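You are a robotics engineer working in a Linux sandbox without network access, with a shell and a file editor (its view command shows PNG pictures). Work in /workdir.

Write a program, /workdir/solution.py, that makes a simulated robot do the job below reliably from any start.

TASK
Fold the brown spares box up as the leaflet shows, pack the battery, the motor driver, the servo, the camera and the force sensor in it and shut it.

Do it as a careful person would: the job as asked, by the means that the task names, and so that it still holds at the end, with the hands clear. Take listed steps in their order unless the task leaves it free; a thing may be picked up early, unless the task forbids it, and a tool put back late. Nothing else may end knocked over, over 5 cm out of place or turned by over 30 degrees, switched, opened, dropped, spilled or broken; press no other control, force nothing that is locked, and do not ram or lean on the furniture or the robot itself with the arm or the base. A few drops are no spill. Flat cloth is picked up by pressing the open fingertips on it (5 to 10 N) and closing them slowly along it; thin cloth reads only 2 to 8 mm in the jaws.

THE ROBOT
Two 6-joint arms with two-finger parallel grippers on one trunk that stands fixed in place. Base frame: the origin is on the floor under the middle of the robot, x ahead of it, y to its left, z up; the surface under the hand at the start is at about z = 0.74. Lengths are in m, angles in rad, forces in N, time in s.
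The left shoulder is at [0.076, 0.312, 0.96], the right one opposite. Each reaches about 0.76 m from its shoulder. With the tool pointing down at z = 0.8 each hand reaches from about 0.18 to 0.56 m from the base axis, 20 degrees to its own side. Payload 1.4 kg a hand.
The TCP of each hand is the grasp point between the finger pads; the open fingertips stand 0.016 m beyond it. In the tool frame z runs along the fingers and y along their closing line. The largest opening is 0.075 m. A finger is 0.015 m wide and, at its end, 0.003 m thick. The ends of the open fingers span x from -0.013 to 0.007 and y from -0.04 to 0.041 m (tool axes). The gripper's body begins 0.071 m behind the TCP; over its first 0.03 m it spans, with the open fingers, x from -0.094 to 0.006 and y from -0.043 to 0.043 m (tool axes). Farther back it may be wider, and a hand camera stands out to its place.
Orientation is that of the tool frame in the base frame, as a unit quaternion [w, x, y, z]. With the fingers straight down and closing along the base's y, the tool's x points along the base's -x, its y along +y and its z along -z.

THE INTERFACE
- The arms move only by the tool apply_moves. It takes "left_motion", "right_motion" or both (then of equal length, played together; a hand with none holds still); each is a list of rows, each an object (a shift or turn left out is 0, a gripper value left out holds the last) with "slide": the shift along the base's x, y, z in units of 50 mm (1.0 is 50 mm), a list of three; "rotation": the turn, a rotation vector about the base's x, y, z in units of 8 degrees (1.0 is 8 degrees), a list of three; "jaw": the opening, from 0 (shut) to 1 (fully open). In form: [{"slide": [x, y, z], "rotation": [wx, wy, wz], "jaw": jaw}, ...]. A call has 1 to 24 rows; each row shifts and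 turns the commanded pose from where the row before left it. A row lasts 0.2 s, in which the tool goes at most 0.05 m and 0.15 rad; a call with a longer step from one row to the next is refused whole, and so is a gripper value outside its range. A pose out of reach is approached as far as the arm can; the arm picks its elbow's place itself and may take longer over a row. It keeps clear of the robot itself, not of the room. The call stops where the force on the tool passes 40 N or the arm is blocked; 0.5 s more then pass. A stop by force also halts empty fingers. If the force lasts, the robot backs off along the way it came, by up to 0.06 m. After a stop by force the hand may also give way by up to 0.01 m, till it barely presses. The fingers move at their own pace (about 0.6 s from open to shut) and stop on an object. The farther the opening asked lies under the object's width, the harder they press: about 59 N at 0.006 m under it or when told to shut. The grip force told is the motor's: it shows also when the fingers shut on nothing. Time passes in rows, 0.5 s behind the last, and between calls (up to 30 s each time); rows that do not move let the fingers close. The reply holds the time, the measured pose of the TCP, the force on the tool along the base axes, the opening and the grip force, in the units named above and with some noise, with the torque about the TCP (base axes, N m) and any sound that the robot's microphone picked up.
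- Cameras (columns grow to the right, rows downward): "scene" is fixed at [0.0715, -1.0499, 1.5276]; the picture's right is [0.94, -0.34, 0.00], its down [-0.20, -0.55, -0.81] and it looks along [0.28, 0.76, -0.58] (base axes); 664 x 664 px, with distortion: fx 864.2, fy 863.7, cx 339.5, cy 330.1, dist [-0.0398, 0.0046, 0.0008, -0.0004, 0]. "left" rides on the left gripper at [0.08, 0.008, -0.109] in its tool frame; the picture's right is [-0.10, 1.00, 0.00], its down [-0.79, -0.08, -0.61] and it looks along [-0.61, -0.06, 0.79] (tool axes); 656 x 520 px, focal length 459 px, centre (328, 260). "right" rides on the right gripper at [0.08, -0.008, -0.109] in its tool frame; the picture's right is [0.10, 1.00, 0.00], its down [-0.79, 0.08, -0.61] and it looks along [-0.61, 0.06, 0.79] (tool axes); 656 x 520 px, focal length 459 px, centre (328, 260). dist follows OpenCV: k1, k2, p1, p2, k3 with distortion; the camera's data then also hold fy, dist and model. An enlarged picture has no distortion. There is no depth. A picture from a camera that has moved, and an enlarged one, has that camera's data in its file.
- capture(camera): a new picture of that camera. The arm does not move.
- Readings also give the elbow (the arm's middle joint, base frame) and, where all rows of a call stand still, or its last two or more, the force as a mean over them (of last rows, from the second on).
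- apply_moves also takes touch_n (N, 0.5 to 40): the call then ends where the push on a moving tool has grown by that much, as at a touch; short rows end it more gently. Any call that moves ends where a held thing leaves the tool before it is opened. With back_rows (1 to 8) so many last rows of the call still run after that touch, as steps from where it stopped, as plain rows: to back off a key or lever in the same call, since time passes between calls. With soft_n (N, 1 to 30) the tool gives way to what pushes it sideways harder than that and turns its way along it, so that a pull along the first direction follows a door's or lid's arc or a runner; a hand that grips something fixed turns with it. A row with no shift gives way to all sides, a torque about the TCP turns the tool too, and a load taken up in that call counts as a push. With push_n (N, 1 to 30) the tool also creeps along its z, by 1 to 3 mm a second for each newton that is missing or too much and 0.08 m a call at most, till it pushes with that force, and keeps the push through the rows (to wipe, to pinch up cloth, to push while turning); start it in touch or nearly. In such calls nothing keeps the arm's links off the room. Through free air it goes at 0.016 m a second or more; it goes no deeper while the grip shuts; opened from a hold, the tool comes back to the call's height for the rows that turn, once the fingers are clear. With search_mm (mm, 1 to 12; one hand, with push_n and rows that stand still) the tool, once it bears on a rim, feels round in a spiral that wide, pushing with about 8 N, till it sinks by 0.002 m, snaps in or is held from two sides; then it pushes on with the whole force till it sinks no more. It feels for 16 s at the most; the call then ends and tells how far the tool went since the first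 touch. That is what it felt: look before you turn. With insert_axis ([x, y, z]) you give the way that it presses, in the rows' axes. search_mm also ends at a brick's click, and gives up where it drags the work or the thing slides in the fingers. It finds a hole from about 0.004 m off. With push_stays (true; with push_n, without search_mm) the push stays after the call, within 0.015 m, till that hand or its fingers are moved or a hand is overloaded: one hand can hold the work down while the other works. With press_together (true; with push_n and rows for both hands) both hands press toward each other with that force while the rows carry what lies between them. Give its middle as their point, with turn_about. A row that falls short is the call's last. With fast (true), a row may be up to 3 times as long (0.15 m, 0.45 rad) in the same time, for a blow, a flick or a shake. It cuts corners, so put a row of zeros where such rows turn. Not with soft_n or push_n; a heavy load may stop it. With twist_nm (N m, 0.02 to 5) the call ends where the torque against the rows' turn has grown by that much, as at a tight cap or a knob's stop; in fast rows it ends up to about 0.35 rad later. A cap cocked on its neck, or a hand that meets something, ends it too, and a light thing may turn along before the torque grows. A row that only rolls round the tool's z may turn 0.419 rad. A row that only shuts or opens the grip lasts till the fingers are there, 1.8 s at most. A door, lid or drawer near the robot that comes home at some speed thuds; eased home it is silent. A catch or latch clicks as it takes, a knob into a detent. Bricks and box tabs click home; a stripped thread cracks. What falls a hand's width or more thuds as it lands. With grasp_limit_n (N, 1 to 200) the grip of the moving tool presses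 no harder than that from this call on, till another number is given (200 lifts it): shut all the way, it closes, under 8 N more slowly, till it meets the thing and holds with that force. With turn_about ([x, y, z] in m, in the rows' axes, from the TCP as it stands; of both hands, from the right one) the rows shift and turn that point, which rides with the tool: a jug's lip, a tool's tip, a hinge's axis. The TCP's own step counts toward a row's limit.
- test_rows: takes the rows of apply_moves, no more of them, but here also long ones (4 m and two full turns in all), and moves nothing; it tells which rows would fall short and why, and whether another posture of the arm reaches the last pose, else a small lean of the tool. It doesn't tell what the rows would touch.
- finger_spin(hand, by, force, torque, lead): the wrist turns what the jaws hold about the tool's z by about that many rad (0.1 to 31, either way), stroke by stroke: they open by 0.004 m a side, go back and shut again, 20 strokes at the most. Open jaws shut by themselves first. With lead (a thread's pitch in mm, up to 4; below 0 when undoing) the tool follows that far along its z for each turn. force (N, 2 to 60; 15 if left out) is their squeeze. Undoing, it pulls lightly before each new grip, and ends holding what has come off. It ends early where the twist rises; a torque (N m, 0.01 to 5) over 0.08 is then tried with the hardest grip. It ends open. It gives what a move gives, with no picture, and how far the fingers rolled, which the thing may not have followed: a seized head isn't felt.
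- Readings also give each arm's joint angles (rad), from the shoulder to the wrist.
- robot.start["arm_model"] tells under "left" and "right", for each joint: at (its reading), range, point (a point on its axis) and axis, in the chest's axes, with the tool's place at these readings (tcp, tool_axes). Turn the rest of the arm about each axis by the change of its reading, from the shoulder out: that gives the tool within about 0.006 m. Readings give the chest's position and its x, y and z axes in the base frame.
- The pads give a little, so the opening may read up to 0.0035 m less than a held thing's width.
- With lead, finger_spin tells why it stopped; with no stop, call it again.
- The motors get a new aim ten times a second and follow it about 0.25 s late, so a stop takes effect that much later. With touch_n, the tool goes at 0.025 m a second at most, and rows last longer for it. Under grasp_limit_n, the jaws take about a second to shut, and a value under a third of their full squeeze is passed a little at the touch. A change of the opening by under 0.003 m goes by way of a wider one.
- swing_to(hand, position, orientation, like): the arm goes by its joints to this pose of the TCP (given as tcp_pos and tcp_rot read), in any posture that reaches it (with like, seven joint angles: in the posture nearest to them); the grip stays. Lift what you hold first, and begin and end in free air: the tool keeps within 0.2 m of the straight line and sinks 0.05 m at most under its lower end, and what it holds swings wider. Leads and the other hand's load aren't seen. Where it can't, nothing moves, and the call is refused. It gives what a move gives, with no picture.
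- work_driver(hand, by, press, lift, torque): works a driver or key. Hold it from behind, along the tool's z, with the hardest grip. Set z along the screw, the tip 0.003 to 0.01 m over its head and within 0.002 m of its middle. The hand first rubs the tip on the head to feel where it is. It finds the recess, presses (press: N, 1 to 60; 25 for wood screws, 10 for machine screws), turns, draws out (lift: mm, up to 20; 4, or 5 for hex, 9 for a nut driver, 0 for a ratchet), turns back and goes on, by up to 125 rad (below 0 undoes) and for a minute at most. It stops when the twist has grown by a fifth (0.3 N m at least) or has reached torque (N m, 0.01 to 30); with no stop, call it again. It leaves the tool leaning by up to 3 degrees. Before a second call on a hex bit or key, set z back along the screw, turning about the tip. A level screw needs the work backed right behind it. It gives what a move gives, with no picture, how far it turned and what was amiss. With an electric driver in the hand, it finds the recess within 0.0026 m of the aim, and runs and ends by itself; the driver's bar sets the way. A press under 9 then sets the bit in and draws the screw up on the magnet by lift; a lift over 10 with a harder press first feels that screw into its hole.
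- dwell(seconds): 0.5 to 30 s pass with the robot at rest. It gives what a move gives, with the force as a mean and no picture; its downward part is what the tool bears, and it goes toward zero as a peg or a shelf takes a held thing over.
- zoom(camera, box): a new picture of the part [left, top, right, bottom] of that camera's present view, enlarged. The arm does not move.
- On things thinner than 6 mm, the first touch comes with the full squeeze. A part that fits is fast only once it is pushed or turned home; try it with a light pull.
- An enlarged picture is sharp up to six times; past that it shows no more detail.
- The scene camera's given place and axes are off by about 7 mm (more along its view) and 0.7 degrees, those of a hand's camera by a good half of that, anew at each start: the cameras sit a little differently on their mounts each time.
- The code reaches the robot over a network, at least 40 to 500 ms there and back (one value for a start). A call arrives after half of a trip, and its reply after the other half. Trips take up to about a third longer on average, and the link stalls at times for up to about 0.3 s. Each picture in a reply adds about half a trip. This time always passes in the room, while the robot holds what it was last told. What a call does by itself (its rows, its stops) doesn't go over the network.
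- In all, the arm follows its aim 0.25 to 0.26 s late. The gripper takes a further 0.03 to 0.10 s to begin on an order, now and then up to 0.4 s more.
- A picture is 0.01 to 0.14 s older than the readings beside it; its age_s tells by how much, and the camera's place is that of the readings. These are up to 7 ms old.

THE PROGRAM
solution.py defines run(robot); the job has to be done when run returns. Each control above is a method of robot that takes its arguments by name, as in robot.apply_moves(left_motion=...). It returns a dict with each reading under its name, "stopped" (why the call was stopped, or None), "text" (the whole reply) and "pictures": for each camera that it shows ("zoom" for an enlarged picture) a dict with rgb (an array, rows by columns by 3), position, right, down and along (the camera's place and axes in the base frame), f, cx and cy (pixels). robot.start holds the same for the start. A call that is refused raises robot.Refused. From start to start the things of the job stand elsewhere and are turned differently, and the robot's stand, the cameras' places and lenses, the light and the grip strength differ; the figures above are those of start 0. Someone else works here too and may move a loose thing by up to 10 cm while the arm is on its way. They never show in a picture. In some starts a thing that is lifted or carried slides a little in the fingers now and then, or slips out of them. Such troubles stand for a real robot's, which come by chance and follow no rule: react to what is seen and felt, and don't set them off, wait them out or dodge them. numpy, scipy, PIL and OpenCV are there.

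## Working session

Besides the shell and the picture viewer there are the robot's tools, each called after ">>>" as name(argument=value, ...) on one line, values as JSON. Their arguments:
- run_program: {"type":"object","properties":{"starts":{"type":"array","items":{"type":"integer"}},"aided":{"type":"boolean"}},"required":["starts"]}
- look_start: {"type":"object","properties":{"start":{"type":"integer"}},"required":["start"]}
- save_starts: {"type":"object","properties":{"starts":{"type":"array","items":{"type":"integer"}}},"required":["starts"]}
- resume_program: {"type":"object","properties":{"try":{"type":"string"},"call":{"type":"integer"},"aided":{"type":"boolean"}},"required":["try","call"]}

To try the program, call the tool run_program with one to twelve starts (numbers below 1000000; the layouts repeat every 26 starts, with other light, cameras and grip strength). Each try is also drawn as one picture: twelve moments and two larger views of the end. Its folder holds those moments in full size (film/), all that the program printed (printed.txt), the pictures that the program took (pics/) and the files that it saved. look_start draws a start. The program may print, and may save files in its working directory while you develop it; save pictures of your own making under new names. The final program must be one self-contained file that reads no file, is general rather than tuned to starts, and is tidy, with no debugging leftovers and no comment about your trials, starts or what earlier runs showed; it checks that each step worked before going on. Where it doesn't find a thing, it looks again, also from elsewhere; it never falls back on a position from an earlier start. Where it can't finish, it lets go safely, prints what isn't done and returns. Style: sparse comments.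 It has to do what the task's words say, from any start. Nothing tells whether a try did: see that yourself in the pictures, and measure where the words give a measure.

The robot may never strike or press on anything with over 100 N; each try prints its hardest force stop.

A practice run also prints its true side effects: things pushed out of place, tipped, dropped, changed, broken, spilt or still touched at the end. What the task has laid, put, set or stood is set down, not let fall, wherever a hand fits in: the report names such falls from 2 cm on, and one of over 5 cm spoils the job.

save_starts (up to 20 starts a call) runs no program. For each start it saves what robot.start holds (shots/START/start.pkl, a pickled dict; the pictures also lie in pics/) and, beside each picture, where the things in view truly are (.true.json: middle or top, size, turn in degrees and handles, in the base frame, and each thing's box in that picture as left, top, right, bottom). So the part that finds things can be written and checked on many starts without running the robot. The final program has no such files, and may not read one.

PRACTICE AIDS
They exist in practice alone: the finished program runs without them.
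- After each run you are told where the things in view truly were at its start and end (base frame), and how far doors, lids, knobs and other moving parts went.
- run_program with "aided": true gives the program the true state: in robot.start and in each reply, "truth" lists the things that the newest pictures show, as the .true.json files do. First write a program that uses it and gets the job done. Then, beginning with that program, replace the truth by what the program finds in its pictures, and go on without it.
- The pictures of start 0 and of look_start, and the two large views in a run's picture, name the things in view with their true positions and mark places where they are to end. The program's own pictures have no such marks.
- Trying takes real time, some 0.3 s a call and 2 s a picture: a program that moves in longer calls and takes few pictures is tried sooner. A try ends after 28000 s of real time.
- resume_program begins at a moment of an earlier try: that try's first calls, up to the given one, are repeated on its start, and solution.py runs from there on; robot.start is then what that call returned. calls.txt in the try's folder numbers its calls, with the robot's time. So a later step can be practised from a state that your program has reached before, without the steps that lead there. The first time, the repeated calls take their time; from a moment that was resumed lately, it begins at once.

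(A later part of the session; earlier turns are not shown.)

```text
truly, at the end (base frame, m): brown spares box middle [0.375, 0.081, 0.741], turned -177.0 degrees; brown spares box wall top middle [0.371, 0.164, 0.79], turned to 78.8 degrees (shut 90.0, open 0.0); brown spares box front wall middle [0.371, 0.167, 0.766], turned to 89.5 degrees (shut 90.0, open 0.0); brown spares box lid flap middle [0.371, 0.156, 0.773], turned to 87.9 degrees (shut 90.0, open 0.0); brown spares box inner wall middle [0.371, 0.16, 0.767], turned to 100.2 degrees (shut 90.0, open 0.0); brown spares box lid middle [0.376, 0.073, 0.791], turned to 91.5 degrees (shut 90.0, open 0.0); brown spares box right lid wing middle [0.292, 0.073, 0.773], turned to 100.1 degrees (shut 90.0, open 0.0); brown spares box right side middle [0.283, 0.076, 0.766], turned to 89.1 degrees (shut 90.0, open 0.0); brown spares box left side middle [0.467, 0.085, 0.766], turned to 89.1 degrees (shut 90.0, open 0.0); brown spares box right back ear middle [0.315, -0.006, 0.766], turned to 89.5 degrees (shut 90.0, open 0.0); brown spares box back wall middle [0.38, -0.007, 0.766], turned to 87.3 degrees (shut 90.0, open 0.0)
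truly, parts that move: brown spares box inner wall turns from 90 (shut) to 0 (open) degrees: 0 at the start, -0.1 to 121.4 on the way, 100.2 at the end; brown spares box wall top turns from 90 (shut) to 0 (open) degrees: -0 at the start, -1.5 to 80.8 on the way, 78.8 at the end; brown spares box front wall turns from 90 (shut) to 0 (open) degrees: -0 at the start, -0.4 to 91.2 on the way, 89.5 at the end; brown spares box right front ear turns from 90 (shut) to 0 (open) degrees: -0 at the start, -16.9 to 144.7 on the way, 89.6 at the end; brown spares box left front ear turns from 90 (shut) to 0 (open) degrees: -0 at the start, -18 to 144.7 on the way, 89.6 at the end; brown spares box right side turns from 90 (shut) to 0 (open) degrees: 0 at the start, 0 to 142.3 on the way, 89.1 at the end; brown spares box lid flap turns from 90 (shut) to 0 (open) degrees: 0 at the start, 0 to 124.6 on the way, 87.9 at the end; brown spares box left side turns from 90 (shut) to 0 (open) degrees: 0 at the start, 0 to 142.7 on the way, 89.1 at the end
The box is folded, packed and shut.

start 84: the program ran to its end; ended at 1056 s after 455 calls; force stops 4, the hardest at 40 N; side effects: none; picture: runs/086_start84/film.png
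truly, at the start (base frame, m): brown spares box middle [0.493, -0.056, 0.741], turned 5.0 degrees; battery middle [0.562, 0.362, 0.749], turned 32.0 degrees; brown spares box inside top [0.493, -0.054, 0.743], turned 5.0 degrees; motor driver middle [0.703, 0.38, 0.749], turned 8.0 degrees; servo middle [0.323, -0.168, 0.75], turned 46.0 degrees; camera middle [0.313, -0.285, 0.75], turned -98.0 degrees; force sensor middle [0.356, 0.337, 0.749], turned 55.0 degrees; brown spares box left side middle [0.378, -0.065, 0.741], turned to 0.0 degrees (shut 90.0, open 0.0); brown spares box left front ear middle [0.387, -0.177, 0.741], turned to -0.0 degrees (shut 90.0, open 0.0); brown spares box left back ear middle [0.369, 0.044, 0.741], turned to 0.0 degrees (shut 90.0, open 0.0); brown spares box front wall middle [0.502, -0.166, 0.741], turned to -0.0 degrees (shut 90.0, open 0.0); brown spares box wall top middle [0.505, -0.193, 0.741], turned to -0.0 degrees (shut 90.0, open 0.0); brown spares box inner wall middle [0.507, -0.22, 0.741], turned to 0.0 degrees (shut 90.0, open 0.0); brown spares box back wall middle [0.484, 0.055, 0.741], turned to -0.0 degrees (shut 90.0, open 0.0); brown spares box left lid wing middle [0.369, 0.154, 0.741], turned to 0.0 degrees (shut 90.0, open 0.0); brown spares box right side middle [0.608, -0.046, 0.741], turned to 0.0 degrees (shut 90.0, open 0.0)
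truly, at the end (base frame, m): brown spares box middle [0.382, -0.017, 0.741], turned -1.0 degrees; battery middle [0.419, 0.019, 0.752], turned -1.0 degrees; brown spares box inside top [0.382, -0.015, 0.743], turned -1.0 degrees; motor driver middle [0.382, -0.042, 0.752], turned -1.0 degrees; servo middle [0.342, 0.02, 0.753], turned 1.0 degrees; camera middle [0.434, -0.046, 0.753], turned -91.0 degrees; force sensor middle [0.329, -0.039, 0.752], turned 84.0 degrees; brown spares box wall top middle [0.38, -0.101, 0.79], turned to 76.8 degrees (shut 90.0, open 0.0); brown spares box left front ear middle [0.318, -0.1, 0.766], turned to 89.6 degrees (shut 90.0, open 0.0); brown spares box front wall middle [0.38, -0.104, 0.766], turned to 89.6 degrees (shut 90.0, open 0.0); brown spares box inner wall middle [0.38, -0.097, 0.767], turned to 102.1 degrees (shut 90.0, open 0.0); brown spares box lid flap middle [0.381, -0.092, 0.773], turned to 87.8 degrees (shut 90.0, open 0.0); brown spares box left back ear middle [0.318, 0.067, 0.766], turned to 89.5 degrees (shut 90.0, open 0.0); brown spares box back wall middle [0.383, 0.071, 0.766], turned to 87.3 degrees (shut 90.0, open 0.0); brown spares box left side middle [0.29, -0.016, 0.766], turned to 89.1 degrees (shut 90.0, open 0.0); brown spares box lid middle [0.382, -0.01, 0.791], turned to 91.6 degrees (shut 90.0, open 0.0)
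truly, parts that move: brown spares box left side turns from 90 (shut) to 0 (open) degrees: 0 at the start, 0 to 135.7 on the way, 89.1 at the end; brown spares box left front ear turns from 90 (shut) to 0 (open) degrees: -0 at the start, -2.5 to 144.9 on the way, 89.6 at the end; brown spares box left back ear turns from 90 (shut) to 0 (open) degrees: 0 at the start, -2.5 to 172 on the way, 89.5 at the end; brown spares box front wall turns from 90 (shut) to 0 (open) degrees: -0 at the start, -0.5 to 91.7 on the way, 89.6 at the end; brown spares box wall top turns from 90 (shut) to 0 (open) degrees: -0 at the start, -0.8 to 81.8 on the way, 76.8 at the end; brown spares box inner wall turns from 90 (shut) to 0 (open) degrees: 0 at the start, -0.1 to 122.6 on the way, 102.1 at the end; brown spares box back wall turns from 90 (shut) to 0 (open) degrees: -0 at the start, -0.4 to 90.5 on the way, 87.3 at the end; brown spares box left lid wing turns from 90 (shut) to 0 (open) degrees: 0 at the start, 0 to 172 on the way, 99.3 at the end
The box is folded, packed and shut.

start 85: the program ran to its end; ended at 1154 s after 457 calls; force stops 0; side effects: none; picture: runs/086_start85/film.png
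truly, at the start (base frame, m): brown spares box middle [0.429, -0.003, 0.741], turned 4.0 degrees; battery middle [0.605, 0.455, 0.749], turned 95.0 degrees; brown spares box inside top [0.428, -0.001, 0.743], turned 4.0 degrees; motor driver middle [0.534, 0.351, 0.749], turned -92.0 degrees; servo middle [0.293, -0.195, 0.75], turned -96.0 degrees; camera middle [0.519, -0.249, 0.75], turned -110.0 degrees; force sensor middle [0.336, 0.433, 0.749], turned -4.0 degrees; socket middle [0.54, -0.62, 0.974], turned -92.0 degrees; top tool chest drawer middle [0.611, -0.7, 0.872], slid to 0.0 (shut 0.0, open 0.375); brown spares box inner wall middle [0.439, -0.168, 0.741], turned to 0.0 degrees (shut 90.0, open 0.0); brown spares box lid flap middle [0.408, 0.313, 0.741], turned to 0.0 degrees (shut 90.0, open 0.0); second tool chest drawer middle [0.611, -0.7, 0.779], slid to 0.0 (shut 0.0, open 0.375); brown spares box wall top middle [0.437, -0.141, 0.741], turned to -0.0 degrees (shut 90.0, open 0.0); brown spares box left front ear middle [0.321, -0.123, 0.741], turned to -0.0 degrees (shut 90.0, open 0.0); brown spares box front wall middle [0.436, -0.114, 0.741], turned to -0.0 degrees (shut 90.0, open 0.0); brown spares box left lid wing middle [0.309, 0.209, 0.741], turned to 0.0 degrees (shut 90.0, open 0.0)
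truly, at the end (base frame, m): brown spares box middle [0.373, -0.023, 0.741], turned -6.0 degrees; battery middle [0.409, 0.008, 0.752], turned -5.0 degrees; brown spares box inside top [0.374, -0.022, 0.743], turned -6.0 degrees; motor driver middle [0.372, -0.043, 0.752], turned 84.0 degrees; servo middle [0.335, 0.019, 0.753], turned -6.0 degrees; camera middle [0.422, -0.052, 0.753], turned -95.0 degrees; force sensor middle [0.325, -0.046, 0.752], turned -8.0 degrees; brown spares box wall top middle [0.365, -0.106, 0.79], turned to 75.7 degrees (shut 90.0, open 0.0); brown spares box left front ear middle [0.302, -0.1, 0.766], turned to 89.6 degrees (shut 90.0, open 0.0); brown spares box front wall middle [0.364, -0.11, 0.766], turned to 89.6 degrees (shut 90.0, open 0.0); brown spares box inner wall middle [0.365, -0.103, 0.768], turned to 103.2 degrees (shut 90.0, open 0.0); brown spares box lid flap middle [0.366, -0.098, 0.771], turned to 87.5 degrees (shut 90.0, open 0.0); brown spares box left back ear middle [0.318, 0.066, 0.766], turned to 89.6 degrees (shut 90.0, open 0.0); brown spares box back wall middle [0.383, 0.064, 0.766], turned to 87.4 degrees (shut 90.0, open 0.0); brown spares box right back ear middle [0.447, 0.053, 0.766], turned to 89.6 degrees (shut 90.0, open 0.0); brown spares box lid middle [0.374, -0.016, 0.79], turned to 92.1 degrees (shut 90.0, open 0.0)
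truly, parts that move: top tool chest drawer slides from 0 (shut) to 375 (open) mm: 0 at the start, 0 to 0 on the way, 0 at the end; brown spares box inner wall turns from 90 (shut) to 0 (open) degrees: 0 at the start, -0.2 to 121.2 on the way, 103.2 at the end; brown spares box lid flap turns from 90 (shut) to 0 (open) degrees: 0 at the start, 0 to 122.7 on the way, 87.5 at the end; second tool chest drawer slides from 0 (shut) to 375 (open) mm: 0 at the start, 0 to 0 on the way, 0 at the end; brown spares box wall top turns from 90 (shut) to 0 (open) degrees: -0 at the start, -1.3 to 80.7 on the way, 75.7 at the end; brown spares box left front ear turns from 90 (shut) to 0 (open) degrees: -0 at the start, -1.4 to 147 on the way, 89.6 at the end; brown spares box front wall turns from 90 (shut) to 0 (open) degrees: -0 at the start, -0.5 to 90.9 on the way, 89.6 at the end; brown spares box left lid wing turns from 90 (shut) to 0 (open) degrees: 0 at the start, 0 to 172 on the way, 99.7 at the end
The box is folded, packed and shut.

start 86: the program ran to its end; ended at 1136 s after 456 calls; force stops 1, the hardest at 40 N; side effects: none; picture: runs/086_start86/film.png
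truly, at the start (base frame, m): brown spares box middle [0.458, 0.011, 0.741], turned 12.0 degrees; battery middle [0.361, 0.413, 0.749], turned 129.0 degrees; brown spares box inside top [0.458, 0.013, 0.743], turned 12.0 degrees; motor driver middle [0.624, 0.203, 0.749], turned 121.0 degrees; servo middle [0.35, -0.261, 0.75], turned 132.0 degrees; camera middle [0.512, -0.279, 0.75], turned -151.0 degrees; force sensor middle [0.483, 0.374, 0.749], turned -61.0 degrees; brown spares box left lid wing middle [0.31, 0.204, 0.741], turned to 0.0 degrees (shut 90.0, open 0.0); brown spares box left front ear middle [0.368, -0.123, 0.741], turned to -0.0 degrees (shut 90.0, open 0.0); brown spares box left side middle [0.345, -0.013, 0.741], turned to 0.0 degrees (shut 90.0, open 0.0); brown spares box lid middle [0.413, 0.223, 0.741], turned to 0.0 degrees (shut 90.0, open 0.0); brown spares box lid flap middle [0.393, 0.321, 0.741], turned to 0.0 degrees (shut 90.0, open 0.0); brown spares box left back ear middle [0.322, 0.095, 0.741], turned to 0.0 degrees (shut 90.0, open 0.0); brown spares box back wall middle [0.435, 0.119, 0.741], turned to -0.0 degrees (shut 90.0, open 0.0); brown spares box front wall middle [0.481, -0.097, 0.741], turned to -0.0 degrees (shut 90.0, open 0.0); brown spares box wall top middle [0.487, -0.124, 0.741], turned to -0.0 degrees (shut 90.0, open 0.0)
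truly, at the end (base frame, m): brown spares box middle [0.363, -0.024, 0.741], turned 2.0 degrees; battery middle [0.391, 0.013, 0.752], turned -178.0 degrees; brown spares box inside top [0.363, -0.022, 0.743], turned 2.0 degrees; motor driver middle [0.368, -0.05, 0.752], turned 92.0 degrees; servo middle [0.321, 0.012, 0.753], turned 4.0 degrees; camera middle [0.42, -0.048, 0.753], turned 92.0 degrees; force sensor middle [0.314, -0.052, 0.752], turned 136.0 degrees; brown spares box wall top middle [0.365, -0.107, 0.79], turned to 86.0 degrees (shut 90.0, open 0.0); brown spares box left front ear middle [0.303, -0.109, 0.766], turned to 89.6 degrees (shut 90.0, open 0.0); brown spares box front wall middle [0.366, -0.111, 0.766], turned to 89.4 degrees (shut 90.0, open 0.0); brown spares box inner wall middle [0.365, -0.103, 0.766], turned to 93.1 degrees (shut 90.0, open 0.0); brown spares box lid flap middle [0.365, -0.099, 0.77], turned to 87.1 degrees (shut 90.0, open 0.0); brown spares box left back ear middle [0.296, 0.058, 0.766], turned to 89.5 degrees (shut 90.0, open 0.0); brown spares box back wall middle [0.36, 0.064, 0.766], turned to 87.4 degrees (shut 90.0, open 0.0); brown spares box left side middle [0.271, -0.026, 0.766], turned to 89.2 degrees (shut 90.0, open 0.0); brown spares box left lid wing middle [0.279, -0.022, 0.771], turned to 99.3 degrees (shut 90.0, open 0.0)
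truly, parts that move: brown spares box left lid wing turns from 90 (shut) to 0 (open) degrees: 0 at the start, 0 to 172 on the way, 99.3 at the end; brown spares box left front ear turns from 90 (shut) to 0 (open) degrees: -0 at the start, -15.1 to 146.1 on the way, 89.6 at the end; brown spares box left side turns from 90 (shut) to 0 (open) degrees: 0 at the start, 0 to 141.8 on the way, 89.2 at the end; brown spares box lid turns from 90 (shut) to 0 (open) degrees: 0 at the start, -0.4 to 92.5 on the way, 92.5 at the end; brown spares box lid flap turns from 90 (shut) to 0 (open) degrees: 0 at the start, 0 to 123.3 on the way, 87.1 at the end; brown spares box left back ear turns from 90 (shut) to 0 (open) degrees: 0 at the start, -15.1 to 172 on the way, 89.5 at the end; brown spares box back wall turns from 90 (shut) to 0 (open) degrees: -0 at the start, -0.3 to 90.5 on the way, 87.4 at the end; brown spares box front wall turns from 90 (shut) to 0 (open) degrees: -0 at the start, -0.1 to 91.6 on the way, 89.4 at the end
The box is folded, packed and shut.

start 87: the program ran to its end; ended at 1155 s after 459 calls; force stops 0; side effects: none; picture: runs/086_start87/film.png
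truly, at the start (base frame, m): brown spares box middle [0.382, 0.043, 0.741], turned 6.0 degrees; battery middle [0.258, 0.495, 0.749], turned 39.0 degrees; brown spares box inside top [0.381, 0.045, 0.743], turned 6.0 degrees; motor driver middle [0.209, 0.203, 0.749], turned 73.0 degrees; servo middle [0.228, -0.105, 0.75], turned -87.0 degrees; camera middle [0.234, -0.226, 0.75], turned 179.0 degrees; force sensor middle [0.52, 0.401, 0.749], turned -164.0 degrees; brown spares box left side middle [0.267, 0.03, 0.741], turned to 0.0 degrees (shut 90.0, open 0.0); brown spares box lid middle [0.357, 0.258, 0.741], turned to 0.0 degrees (shut 90.0, open 0.0); brown spares box left lid wing middle [0.252, 0.25, 0.741], turned to 0.0 degrees (shut 90.0, open 0.0); brown spares box left front ear middle [0.279, -0.081, 0.741], turned to -0.0 degrees (shut 90.0, open 0.0); brown spares box back wall middle [0.369, 0.154, 0.741], turned to -0.0 degrees (shut 90.0, open 0.0); brown spares box left back ear middle [0.254, 0.14, 0.741], turned to 0.0 degrees (shut 90.0, open 0.0); brown spares box lid flap middle [0.346, 0.359, 0.741], turned to 0.0 degrees (shut 90.0, open 0.0); brown spares box front wall middle [0.394, -0.067, 0.741], turned to -0.0 degrees (shut 90.0, open 0.0); brown spares box right lid wing middle [0.462, 0.273, 0.741], turned to 0.0 degrees (shut 90.0, open 0.0)
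truly, at the end (base frame, m): brown spares box middle [0.373, -0.027, 0.741], turned -1.0 degrees; battery middle [0.408, 0.008, 0.752], turned -1.0 degrees; brown spares box inside top [0.373, -0.026, 0.743], turned -1.0 degrees; motor driver middle [0.378, -0.05, 0.752], turned -91.0 degrees; servo middle [0.333, 0.01, 0.753], turned 179.0 degrees; camera middle [0.443, -0.056, 0.753], turned -91.0 degrees; force sensor middle [0.322, -0.054, 0.752], turned -120.0 degrees; brown spares box wall top middle [0.371, -0.111, 0.79], turned to 80.3 degrees (shut 90.0, open 0.0); brown spares box left front ear middle [0.309, -0.109, 0.766], turned to 89.6 degrees (shut 90.0, open 0.0); brown spares box lid flap middle [0.372, -0.102, 0.786], turned to 90.3 degrees (shut 90.0, open 0.0); brown spares box front wall middle [0.371, -0.114, 0.766], turned to 89.5 degrees (shut 90.0, open 0.0); brown spares box inner wall middle [0.371, -0.107, 0.767], turned to 98.7 degrees (shut 90.0, open 0.0); brown spares box left back ear middle [0.31, 0.058, 0.766], turned to 89.3 degrees (shut 90.0, open 0.0); brown spares box back wall middle [0.376, 0.061, 0.766], turned to 86.9 degrees (shut 90.0, open 0.0); brown spares box right back ear middle [0.44, 0.055, 0.766], turned to 89.3 degrees (shut 90.0, open 0.0); brown spares box left lid wing middle [0.289, -0.022, 0.779], turned to 98.8 degrees (shut 90.0, open 0.0)
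truly, parts that move: brown spares box left side turns from 90 (shut) to 0 (open) degrees: 0 at the start, -0.1 to 141.4 on the way, 88.7 at the end; brown spares box lid turns from 90 (shut) to 0 (open) degrees: 0 at the start, -0.5 to 87.8 on the way, 87.4 at the end; brown spares box left lid wing turns from 90 (shut) to 0 (open) degrees: 0 at the start, 0 to 171.3 on the way, 98.8 at the end; brown spares box left front ear turns from 90 (shut) to 0 (open) degrees: -0 at the start, -14.4 to 144.7 on the way, 89.6 at the end; brown spares box back wall turns from 90 (shut) to 0 (open) degrees: -0 at the start, -0.6 to 90.6 on the way, 86.9 at the end; brown spares box left back ear turns from 90 (shut) to 0 (open) degrees: 0 at the start, -14.4 to 172 on the way, 89.3 at the end; brown spares box lid flap turns from 90 (shut) to 0 (open) degrees: 0 at the start, 0 to 125.7 on the way, 90.3 at the end; brown spares box front wall turns from 90 (shut) to 0 (open) degrees: -0 at the start, -0.2 to 90.8 on the way, 89.5 at the end
The box is folded, packed and shut.

start 88: the program ran to its end; ended at 1183 s after 464 calls; force stops 0; side effects: none; picture: runs/086_start88/film.png
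truly, at the start (base frame, m): brown spares box middle [0.488, -0.067, 0.741], turned -10.0 degrees; battery middle [0.377, 0.33, 0.749], turned 14.0 degrees; brown spares box inside top [0.488, -0.066, 0.743], turned -10.0 degrees; motor driver middle [0.647, 0.394, 0.749], turned -5.0 degrees; servo middle [0.356, -0.32, 0.75], turned -7.0 degrees; camera middle [0.499, -0.323, 0.75], turned -155.0 degrees; brown spares box left side middle [0.374, -0.048, 0.741], turned to 0.0 degrees (shut 90.0, open 0.0); brown spares box left front ear middle [0.355, -0.159, 0.741], turned to -0.0 degrees (shut 90.0, open 0.0); brown spares box left back ear middle [0.393, 0.061, 0.741], turned to 0.0 degrees (shut 90.0, open 0.0); brown spares box front wall middle [0.47, -0.177, 0.741], turned to -0.0 degrees (shut 90.0, open 0.0); brown spares box wall top middle [0.465, -0.204, 0.741], turned to -0.0 degrees (shut 90.0, open 0.0); brown spares box inner wall middle [0.46, -0.23, 0.741], turned to 0.0 degrees (shut 90.0, open 0.0); brown spares box back wall middle [0.507, 0.042, 0.741], turned to -0.0 degrees (shut 90.0, open 0.0); brown spares box left lid wing middle [0.421, 0.167, 0.741], turned to 0.0 degrees (shut 90.0, open 0.0); brown spares box right side middle [0.602, -0.087, 0.741], turned to 0.0 degrees (shut 90.0, open 0.0); brown spares box right front ear middle [0.583, -0.198, 0.741], turned to -0.0 degrees (shut 90.0, open 0.0)
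truly, at the end (base frame, m): brown spares box middle [0.37, -0.017, 0.741], turned 1.0 degrees; battery middle [0.402, 0.02, 0.752], turned 2.0 degrees; brown spares box inside top [0.37, -0.015, 0.743], turned 1.0 degrees; motor driver middle [0.372, -0.051, 0.752], turned -89.0 degrees; servo middle [0.331, 0.014, 0.753], turned 3.0 degrees; camera middle [0.418, -0.042, 0.753], turned -89.0 degrees; force sensor middle [0.326, -0.044, 0.752], turned 118.0 degrees; brown spares box wall top middle [0.372, -0.1, 0.79], turned to 76.2 degrees (shut 90.0, open 0.0); brown spares box left front ear middle [0.31, -0.101, 0.766], turned to 89.6 degrees (shut 90.0, open 0.0); brown spares box front wall middle [0.372, -0.103, 0.766], turned to 89.6 degrees (shut 90.0, open 0.0); brown spares box inner wall middle [0.372, -0.096, 0.767], turned to 102.7 degrees (shut 90.0, open 0.0); brown spares box lid flap middle [0.372, -0.092, 0.772], turned to 87.8 degrees (shut 90.0, open 0.0); brown spares box left back ear middle [0.304, 0.065, 0.766], turned to 89.4 degrees (shut 90.0, open 0.0); brown spares box back wall middle [0.368, 0.071, 0.766], turned to 87.4 degrees (shut 90.0, open 0.0); brown spares box right back ear middle [0.433, 0.068, 0.766], turned to 89.4 degrees (shut 90.0, open 0.0); brown spares box left side middle [0.279, -0.019, 0.766], turned to 89.1 degrees (shut 90.0, open 0.0)
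truly, parts that move: brown spares box left side turns from 90 (shut) to 0 (open) degrees: 0 at the start, 0 to 135.3 on the way, 89.1 at the end; brown spares box left front ear turns from 90 (shut) to 0 (open) degrees: -0 at the start, -1.9 to 147.8 on the way, 89.6 at the end; brown spares box left back ear turns from 90 (shut) to 0 (open) degrees: 0 at the start, -1.9 to 172 on the way, 89.4 at the end; brown spares box front wall turns from 90 (shut) to 0 (open) degrees: -0 at the start, -1.1 to 91.8 on the way, 89.6 at the end; brown spares box wall top turns from 90 (shut) to 0 (open) degrees: -0 at the start, -1.4 to 80.8 on the way, 76.2 at the end; brown spares box inner wall turns from 90 (shut) to 0 (open) degrees: 0 at the start, -0.1 to 121 on the way, 102.7 at the end; brown spares box back wall turns from 90 (shut) to 0 (open) degrees: -0 at the start, -0.6 to 90.6 on the way, 87.4 at the end; brown spares box left lid wing turns from 90 (shut) to 0 (open) degrees: 0 at the start, 0 to 169.4 on the way, 98.1 at the end
The box is folded, packed and shut.

start 25: the program ran to its end; ended at 963 s after 408 calls; force stops 0; side effects: none; picture: runs/086_start25/film.png
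truly, at the start (base frame, m): brown spares box middle [0.341, 0.059, 0.741], turned -9.0 degrees; battery middle [0.561, 0.433, 0.749], turned 108.0 degrees; brown spares box inside top [0.342, 0.061, 0.743], turned -9.0 degrees; motor driver middle [0.212, 0.29, 0.749], turned -32.0 degrees; servo middle [0.337, -0.214, 0.75], turned -174.0 degrees; camera middle [0.491, -0.178, 0.75], turned 112.0 degrees; force sensor middle [0.383, 0.548, 0.749], turned 106.0 degrees; brown spares box front wall middle [0.325, -0.05, 0.741], turned to -0.0 degrees (shut 90.0, open 0.0); brown spares box left front ear middle [0.21, -0.034, 0.741], turned to -0.0 degrees (shut 90.0, open 0.0); brown spares box wall top middle [0.32, -0.077, 0.741], turned to -0.0 degrees (shut 90.0, open 0.0); brown spares box left side middle [0.227, 0.077, 0.741], turned to 0.0 degrees (shut 90.0, open 0.0); brown spares box inner wall middle [0.316, -0.104, 0.741], turned to 0.0 degrees (shut 90.0, open 0.0); brown spares box right front ear middle [0.438, -0.069, 0.741], turned to -0.0 degrees (shut 90.0, open 0.0); brown spares box right side middle [0.456, 0.042, 0.741], turned to 0.0 degrees (shut 90.0, open 0.0); brown spares box left back ear middle [0.244, 0.186, 0.741], turned to 0.0 degrees (shut 90.0, open 0.0); brown spares box back wall middle [0.358, 0.169, 0.741], turned to -0.0 degrees (shut 90.0, open 0.0)
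truly, at the end (base frame, m): brown spares box middle [0.361, 0.009, 0.741], turned -1.0 degrees; battery middle [0.398, 0.044, 0.752], turned -2.0 degrees; brown spares box inside top [0.361, 0.011, 0.743], turned -1.0 degrees; motor driver middle [0.364, -0.012, 0.752], turned -91.0 degrees; servo middle [0.318, 0.041, 0.753], turned -179.0 degrees; camera middle [0.411, -0.018, 0.753], turned 89.0 degrees; force sensor middle [0.311, -0.017, 0.752], turned 106.0 degrees; brown spares box left back ear middle [0.298, 0.094, 0.766], turned to 89.5 degrees (shut 90.0, open 0.0); brown spares box back wall middle [0.363, 0.097, 0.766], turned to 87.3 degrees (shut 90.0, open 0.0); brown spares box right back ear middle [0.428, 0.091, 0.766], turned to 89.5 degrees (shut 90.0, open 0.0); brown spares box wall top middle [0.359, -0.075, 0.79], turned to 83.2 degrees (shut 90.0, open 0.0); brown spares box left front ear middle [0.297, -0.073, 0.766], turned to 89.6 degrees (shut 90.0, open 0.0); brown spares box front wall middle [0.359, -0.078, 0.766], turned to 89.4 degrees (shut 90.0, open 0.0); brown spares box lid flap middle [0.36, -0.066, 0.775], turned to 88.3 degrees (shut 90.0, open 0.0); brown spares box inner wall middle [0.36, -0.071, 0.767], turned to 95.9 degrees (shut 90.0, open 0.0); brown spares box lid middle [0.362, 0.016, 0.792], turned to 91.0 degrees (shut 90.0, open 0.0)
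truly, parts that move: brown spares box front wall turns from 90 (shut) to 0 (open) degrees: -0 at the start, -0.2 to 91.5 on the way, 89.4 at the end; brown spares box left front ear turns from 90 (shut) to 0 (open) degrees: -0 at the start, -1.7 to 148.3 on the way, 89.6 at the end; brown spares box wall top turns from 90 (shut) to 0 (open) degrees: -0 at the start, -0.8 to 85.2 on the way, 83.2 at the end; brown spares box left side turns from 90 (shut) to 0 (open) degrees: 0 at the start, 0 to 135.1 on the way, 89 at the end; brown spares box inner wall turns from 90 (shut) to 0 (open) degrees: 0 at the start, -0.1 to 124.6 on the way, 95.9 at the end; brown spares box right front ear turns from 90 (shut) to 0 (open) degrees: -0 at the start, -19.4 to 149.2 on the way, 89.6 at the end; brown spares box right side turns from 90 (shut) to 0 (open) degrees: 0 at the start, 0 to 143.2 on the way, 88.8 at the end; brown spares box left back ear turns from 90 (shut) to 0 (open) degrees: 0 at the start, -1.6 to 172 on the way, 89.5 at the end
The box is folded, packed and shut.
```

```bash
cd /workdir; cat src/c_parts.py; ls runs/086_start87/pics | grep png | tail -32 | tr '\n' ' '; ls runs/086_start80/pics | grep png | tail -62 | tr '\n' ' '; tail -5 runs/086_start80/calls.txt | cut -c1-300
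```

```text
# The parts. Sizes and their places in the box are in mm.

COMPASS = np.c_[cosd(np.arange(0, 360, 10)), sind(np.arange(0, 360, 10))]


def prism(outline, height):
    return np.array([(x, y, z) for x, y in outline for z in (0, height)]) / 1000


def oblong(length, width):
    return [(x * (length - a) / 2, y * (width - b) / 2) for x in (-1, 1) for y in (-1, 1) for a, b in ((0, 3), (3, 0))]


class Part:
    """A loose part. It is found by its colour and placed by fitting its shape to the patch's outline."""

    flat, slot, solid, grounded, yaws = None, None, 0.7, 0.4, range(0, 360, 2)

    def __init__(self, name):
        self.name, self.size, self.pose, self.lying, self.packed = name, self.flat, None, False, False

    def shape(self, size):
        return prism(oblong(*size[:2]), size[2])

    def sizes(self):
        length, width, height = self.flat
        return (length, width, height), (length, height, width)

    def marked(self, view, patch, pose):
        return True

    def grips(self):
        """Cost, turn of the jaws against the part, and width between them."""
        length, width, _ = self.size
        across = [(0, 0, width), (3 if length < 55 else 45, 90, length)]
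        return [(cost + 1.3 * abs(skew), turned + half + skew, span / cosd(skew) + 16 * sind(abs(skew)))
                for cost, turned, span in across for half in (0, 180) for skew in (0, -10, 10, -20, 20) if span < 55 or not skew]

    def balls(self, pose=None):
        steps = [np.linspace(9 - side / 2, side / 2 - 9, int(side / 16) + 1) for side in self.size[:2]]
        points = np.array(list(itertools.product(*steps, {9, self.size[2] - 10}))) / 1000
        return np.insert(apply(self.pose if pose is None else pose, points), 3, 0.012, axis=1)

    def fit(self, view, border, size):
        """Misfit (mm) and pose for a patch's border. Where the patch is cut off, the part may reach farther."""
        farthest = border[np.argmax(border @ COMPASS.T, axis=0)]
        extent, clear = dot(farthest, COMPASS) + 1.5, view.shows(farthest + 3 * COMPASS)
        place = view.on_plane(farthest.mean(0), TABLE + size[2] / 2000) - (0, 0, size[2] / 2000)
        turned = np.array([apply(rz(yaw), self.shape(size)) for yaw in self.yaws])
        for grounded in (10, self.grounded):
            miss = extent - (view.project(turned + place) @ COMPASS.T).max(1)
            slope = COMPASS @ (view.project(place + 0.001 * np.eye(3)[:2]) - view.project(place)).T
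            sight = view.pose[:3, 3] - place
            effect = np.c_[slope, (extent - COMPASS @ view.project(place)) / sight[2] / 1000, np.ones(len(slope))]
            change = miss[:, clear] @ np.linalg.pinv(np.r_[effect[clear], [(0, 0, grounded, 0), (0, 0, 0, 3)]])[:, :-2].T
            rest = miss - change @ effect.T
            misfit = np.sqrt(np.mean(np.where(clear, rest, np.maximum(rest, 0)) ** 2, axis=1) + change[:, 2:] ** 2 @ (0.02, 0.12))
            best = np.argmin(misfit)
            place = place + change[best, :3] @ [(1, 0, 0), (0, 1, 0), sight / sight[2]] / 1000
        place[2] = max(place[2], TABLE - 0.003)
        return misfit[best] / np.linalg.norm(slope, axis=1).max() + 3 * (1 - clear.mean()), shift(*place) @ rz(self.yaws[best])

    def sought(self, view):
        """The best match in the view, as (misfit, pose, size as it lies)."""
        matches = [(np.inf, None, None)]
        for mask in self.masks(view):
            for contour in cv2.findContours(grow(grow(mask & view.free, 1), -1).astype(np.uint8), cv2.RETR_LIST, cv2.CHAIN_APPROX_SIMPLE)[0]:
                hull = cv2.convexHull(contour)
                border = hull[:, 0] + 0.5
                if -cv2.contourArea(contour, oriented=True) < max(250, self.solid * cv2.contourArea(hull)):
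                    continue
                ground = view.on_plane(border, TABLE + 0.01)
                x, y, _ = ground.mean(0)
                if not (0.025 < np.ptp(ground, axis=0).max() < 0.12 and 0.15 < x < 0.85 and abs(y) < 0.7):
                    continue
                patch = grow(cv2.fillConvexPoly(np.zeros(mask.shape, np.uint8), hull, 1), -3)
                for odd, size in enumerate(self.sizes()):
                    misfit, pose = self.fit(view, border, size)
                    moved = 1 if self.pose is None else np.linalg.norm(gap(self.pose, pose)[:2])
                    plain = not (patch.any() and self.marked(view, patch, pose))
                    matches.append((misfit + 0.6 * odd + plain * min(0.2 + 6 * moved, 3), pose, size))
        return min(matches, key=lambda match: match[0])


class Battery(Part):
    flat, slot = (65, 33, 15), (35, 36, 0)

    def masks(self, view):
        return [(view.tint > 0.7) & (view.hue > 0.69) & (view.hue < 0.95)]


class Driver(Part):
    flat, slot = (50, 36, 15.5), (2, -28, 90)

    def masks(self, view):
        return [(view.tint > 0.65) & (view.hue < 0.27)]


class Servo(Part):
    flat, slot, solid = (41, 34, 18.5), (-40, 35, 0), 0.5

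    def shape(self, size):
        return prism(oblong(*size[:2]) + [(-27, 10), (27, 10)] * (size == self.flat), size[2])

    def grips(self):
        return [(cost + 25, turned, span + 14) if abs(sind(turned)) > 0.7 else (cost, turned, span + 4) for cost, turned, span in super().grips()]

    def masks(self, view):
        return [view.tint < -0.5]

    def marked(self, view, patch, pose):
        return 0.03 < np.mean((view.tint[patch] > -0.3) & (view.level[patch] > 85)) < 0.4


class Camera(Part):
    flat, slot = (42, 36, 13.5), (50, -27, 90)

    def masks(self, view):
        return [grow(grow((view.level < limit) & (np.abs(view.tint) < 0.4), -2), 2) for limit in (30, 38, 47, 58, 70, 84)]

    def marked(self, view, patch, pose):
        return 0.02 < np.mean(view.level[patch] > 2 * np.median(view.level[patch])) < 0.25


class Sensor(Part):
    flat, slot, grounded, yaws = (44, 44, 19), (-48, -26, 0), 10, [0]

    def shape(self, size):
        return prism(22 * COMPASS[::2], 19)

    def sizes(self):
        return [self.flat]

    def grips(self):
        return [(0, turned, 44) for turned in range(0, 360, 15)]

    def balls(self, pose=None):
        return np.insert(apply(self.pose if pose is None else pose, np.insert(0.011 * COMPASS[::4], 2, 0.009, axis=1)), 3, 0.012, axis=1)

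    def masks(self, view):
        return [(blur(view.tint, 1.5) < limit) & (view.tint > -0.3) & (view.level > 45) for limit in (-0.04, -0.02, 0.2)]

    def marked(self, view, patch, pose):
        """Looks for the circle of six holes, and centres the pose on it."""
        depth = cv2.morphologyEx(np.log(view.level), cv2.MORPH_BLACKHAT, np.ones((13, 13), np.uint8))
        spots = np.argwhere(patch & (depth > 0.1) & (depth == cv2.dilate(depth, np.ones((7, 7), np.uint8))))
        spots = view.on_plane(spots[:, ::-1] + 0.5, TABLE + 0.019)[:, :2]
        for a, b in itertools.combinations(spots, 2):
            if abs(np.linalg.norm(a - b) - 0.03) < 0.003:
                due = (a + b) / 2 + COMPASS[::6] @ [(a - b) / 2, (a - b)[::-1] * (-0.5, 0.5)]
                if np.sum(np.linalg.norm(due[:, None] - spots, axis=2).min(1) < 0.0022) >= 5:
                    pose[:2, 3] = (a + b) / 2
                    return True
        return False


KINDS = {"battery": Battery, "motor driver": Driver, "servo": Servo, "camera": Camera, "force sensor": Sensor}


362_left.png 364_left.png 366_left.png 372_left.png 376_left.png 378_left.png 385_left.png 391_right.png 393_right.png 398_left.png 402_left.png 405_right.png 410_right.png 414_right.png 418_left.png 425_left.png 428_right.png 432_left.png 436_right.png 442_right.png 445_left.png 447_right.png 450_left.png 457_left.png 461_left.png 463_left.png 468_left.png 472_left.png 475_right.png 489_right.png 508_right.png 510_right.png 123_right.png 128_right.png 132_left.png 136_right.png 141_right.png 145_left.png 151_left.png 154_left.png 158_right.png 164_right.png 169_left.png 177_right.png 185_right.png 189_right.png 198_left.png 204_left.png 209_right.png 215_right.png 218_left.png 221_right.png 227_right.png 231_left.png 234_right.png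 257_right.png 260_left.png 265_left.png 270_right.png 273_left.png 275_left.png 281_left.png 293_left.png 295_left.png 297_left.png 301_right.png 303_left.png 304_right.png 308_right.png 314_right.png 319_right.png 325_right.png 330_right.png 339_right.png 343_right.png 348_right.png 352_right.png 356_right.png 361_right.png 365_right.png 373_right.png 377_right.png 381_right.png 386_right.png 390_right.png 394_right.png 399_right.png 406_right.png 410_right.png 415_right.png 419_right.png 423_right.png 427_right.png 432_right.png 382 1119.8 s apply_moves
383 1120.8 s apply_moves
384 1121.7 s apply_moves
385 1124.0 s apply_moves
386 1127.8 s apply_moves
```

```bash
cd /workdir; cat > tools/mont.py <<'E'
import sys,cv2,glob,numpy as np
run,cols,sc,out=sys.argv[1],int(sys.argv[2]),float(sys.argv[3]),sys.argv[4]
ims=[]
for n in sys.argv[5:]:
    f=glob.glob(f'/workdir/runs/{run}/pics/{int(n):03d}_*.png')[0]
    im=cv2.resize(cv2.imread(f),(int(656*sc),int(520*sc)),interpolation=cv2.INTER_AREA)
    cv2.putText(im,f.split('/')[-1][:-4],(4,16),0,0.5,(0,255,0),1);ims.append(im)
while len(ims)%cols: ims.append(ims[0]*0)
cv2.imwrite(f'/workdir/v/{out}.png',np.vstack([np.hstack(ims[i:i+cols]) for i in range(0,len(ims),cols)]))
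E
./py tools/mont.py 086_start80 4 0.5 a 297 301 303 304 308 314 319 325 330 339 343 348 352 356 361 365; ./py tools/mont.py 086_start87 4 0.5 b 418 425 428 432 436 442 445 447 450 457 461 463 468 472 508 510
```

```text
(no output)
```

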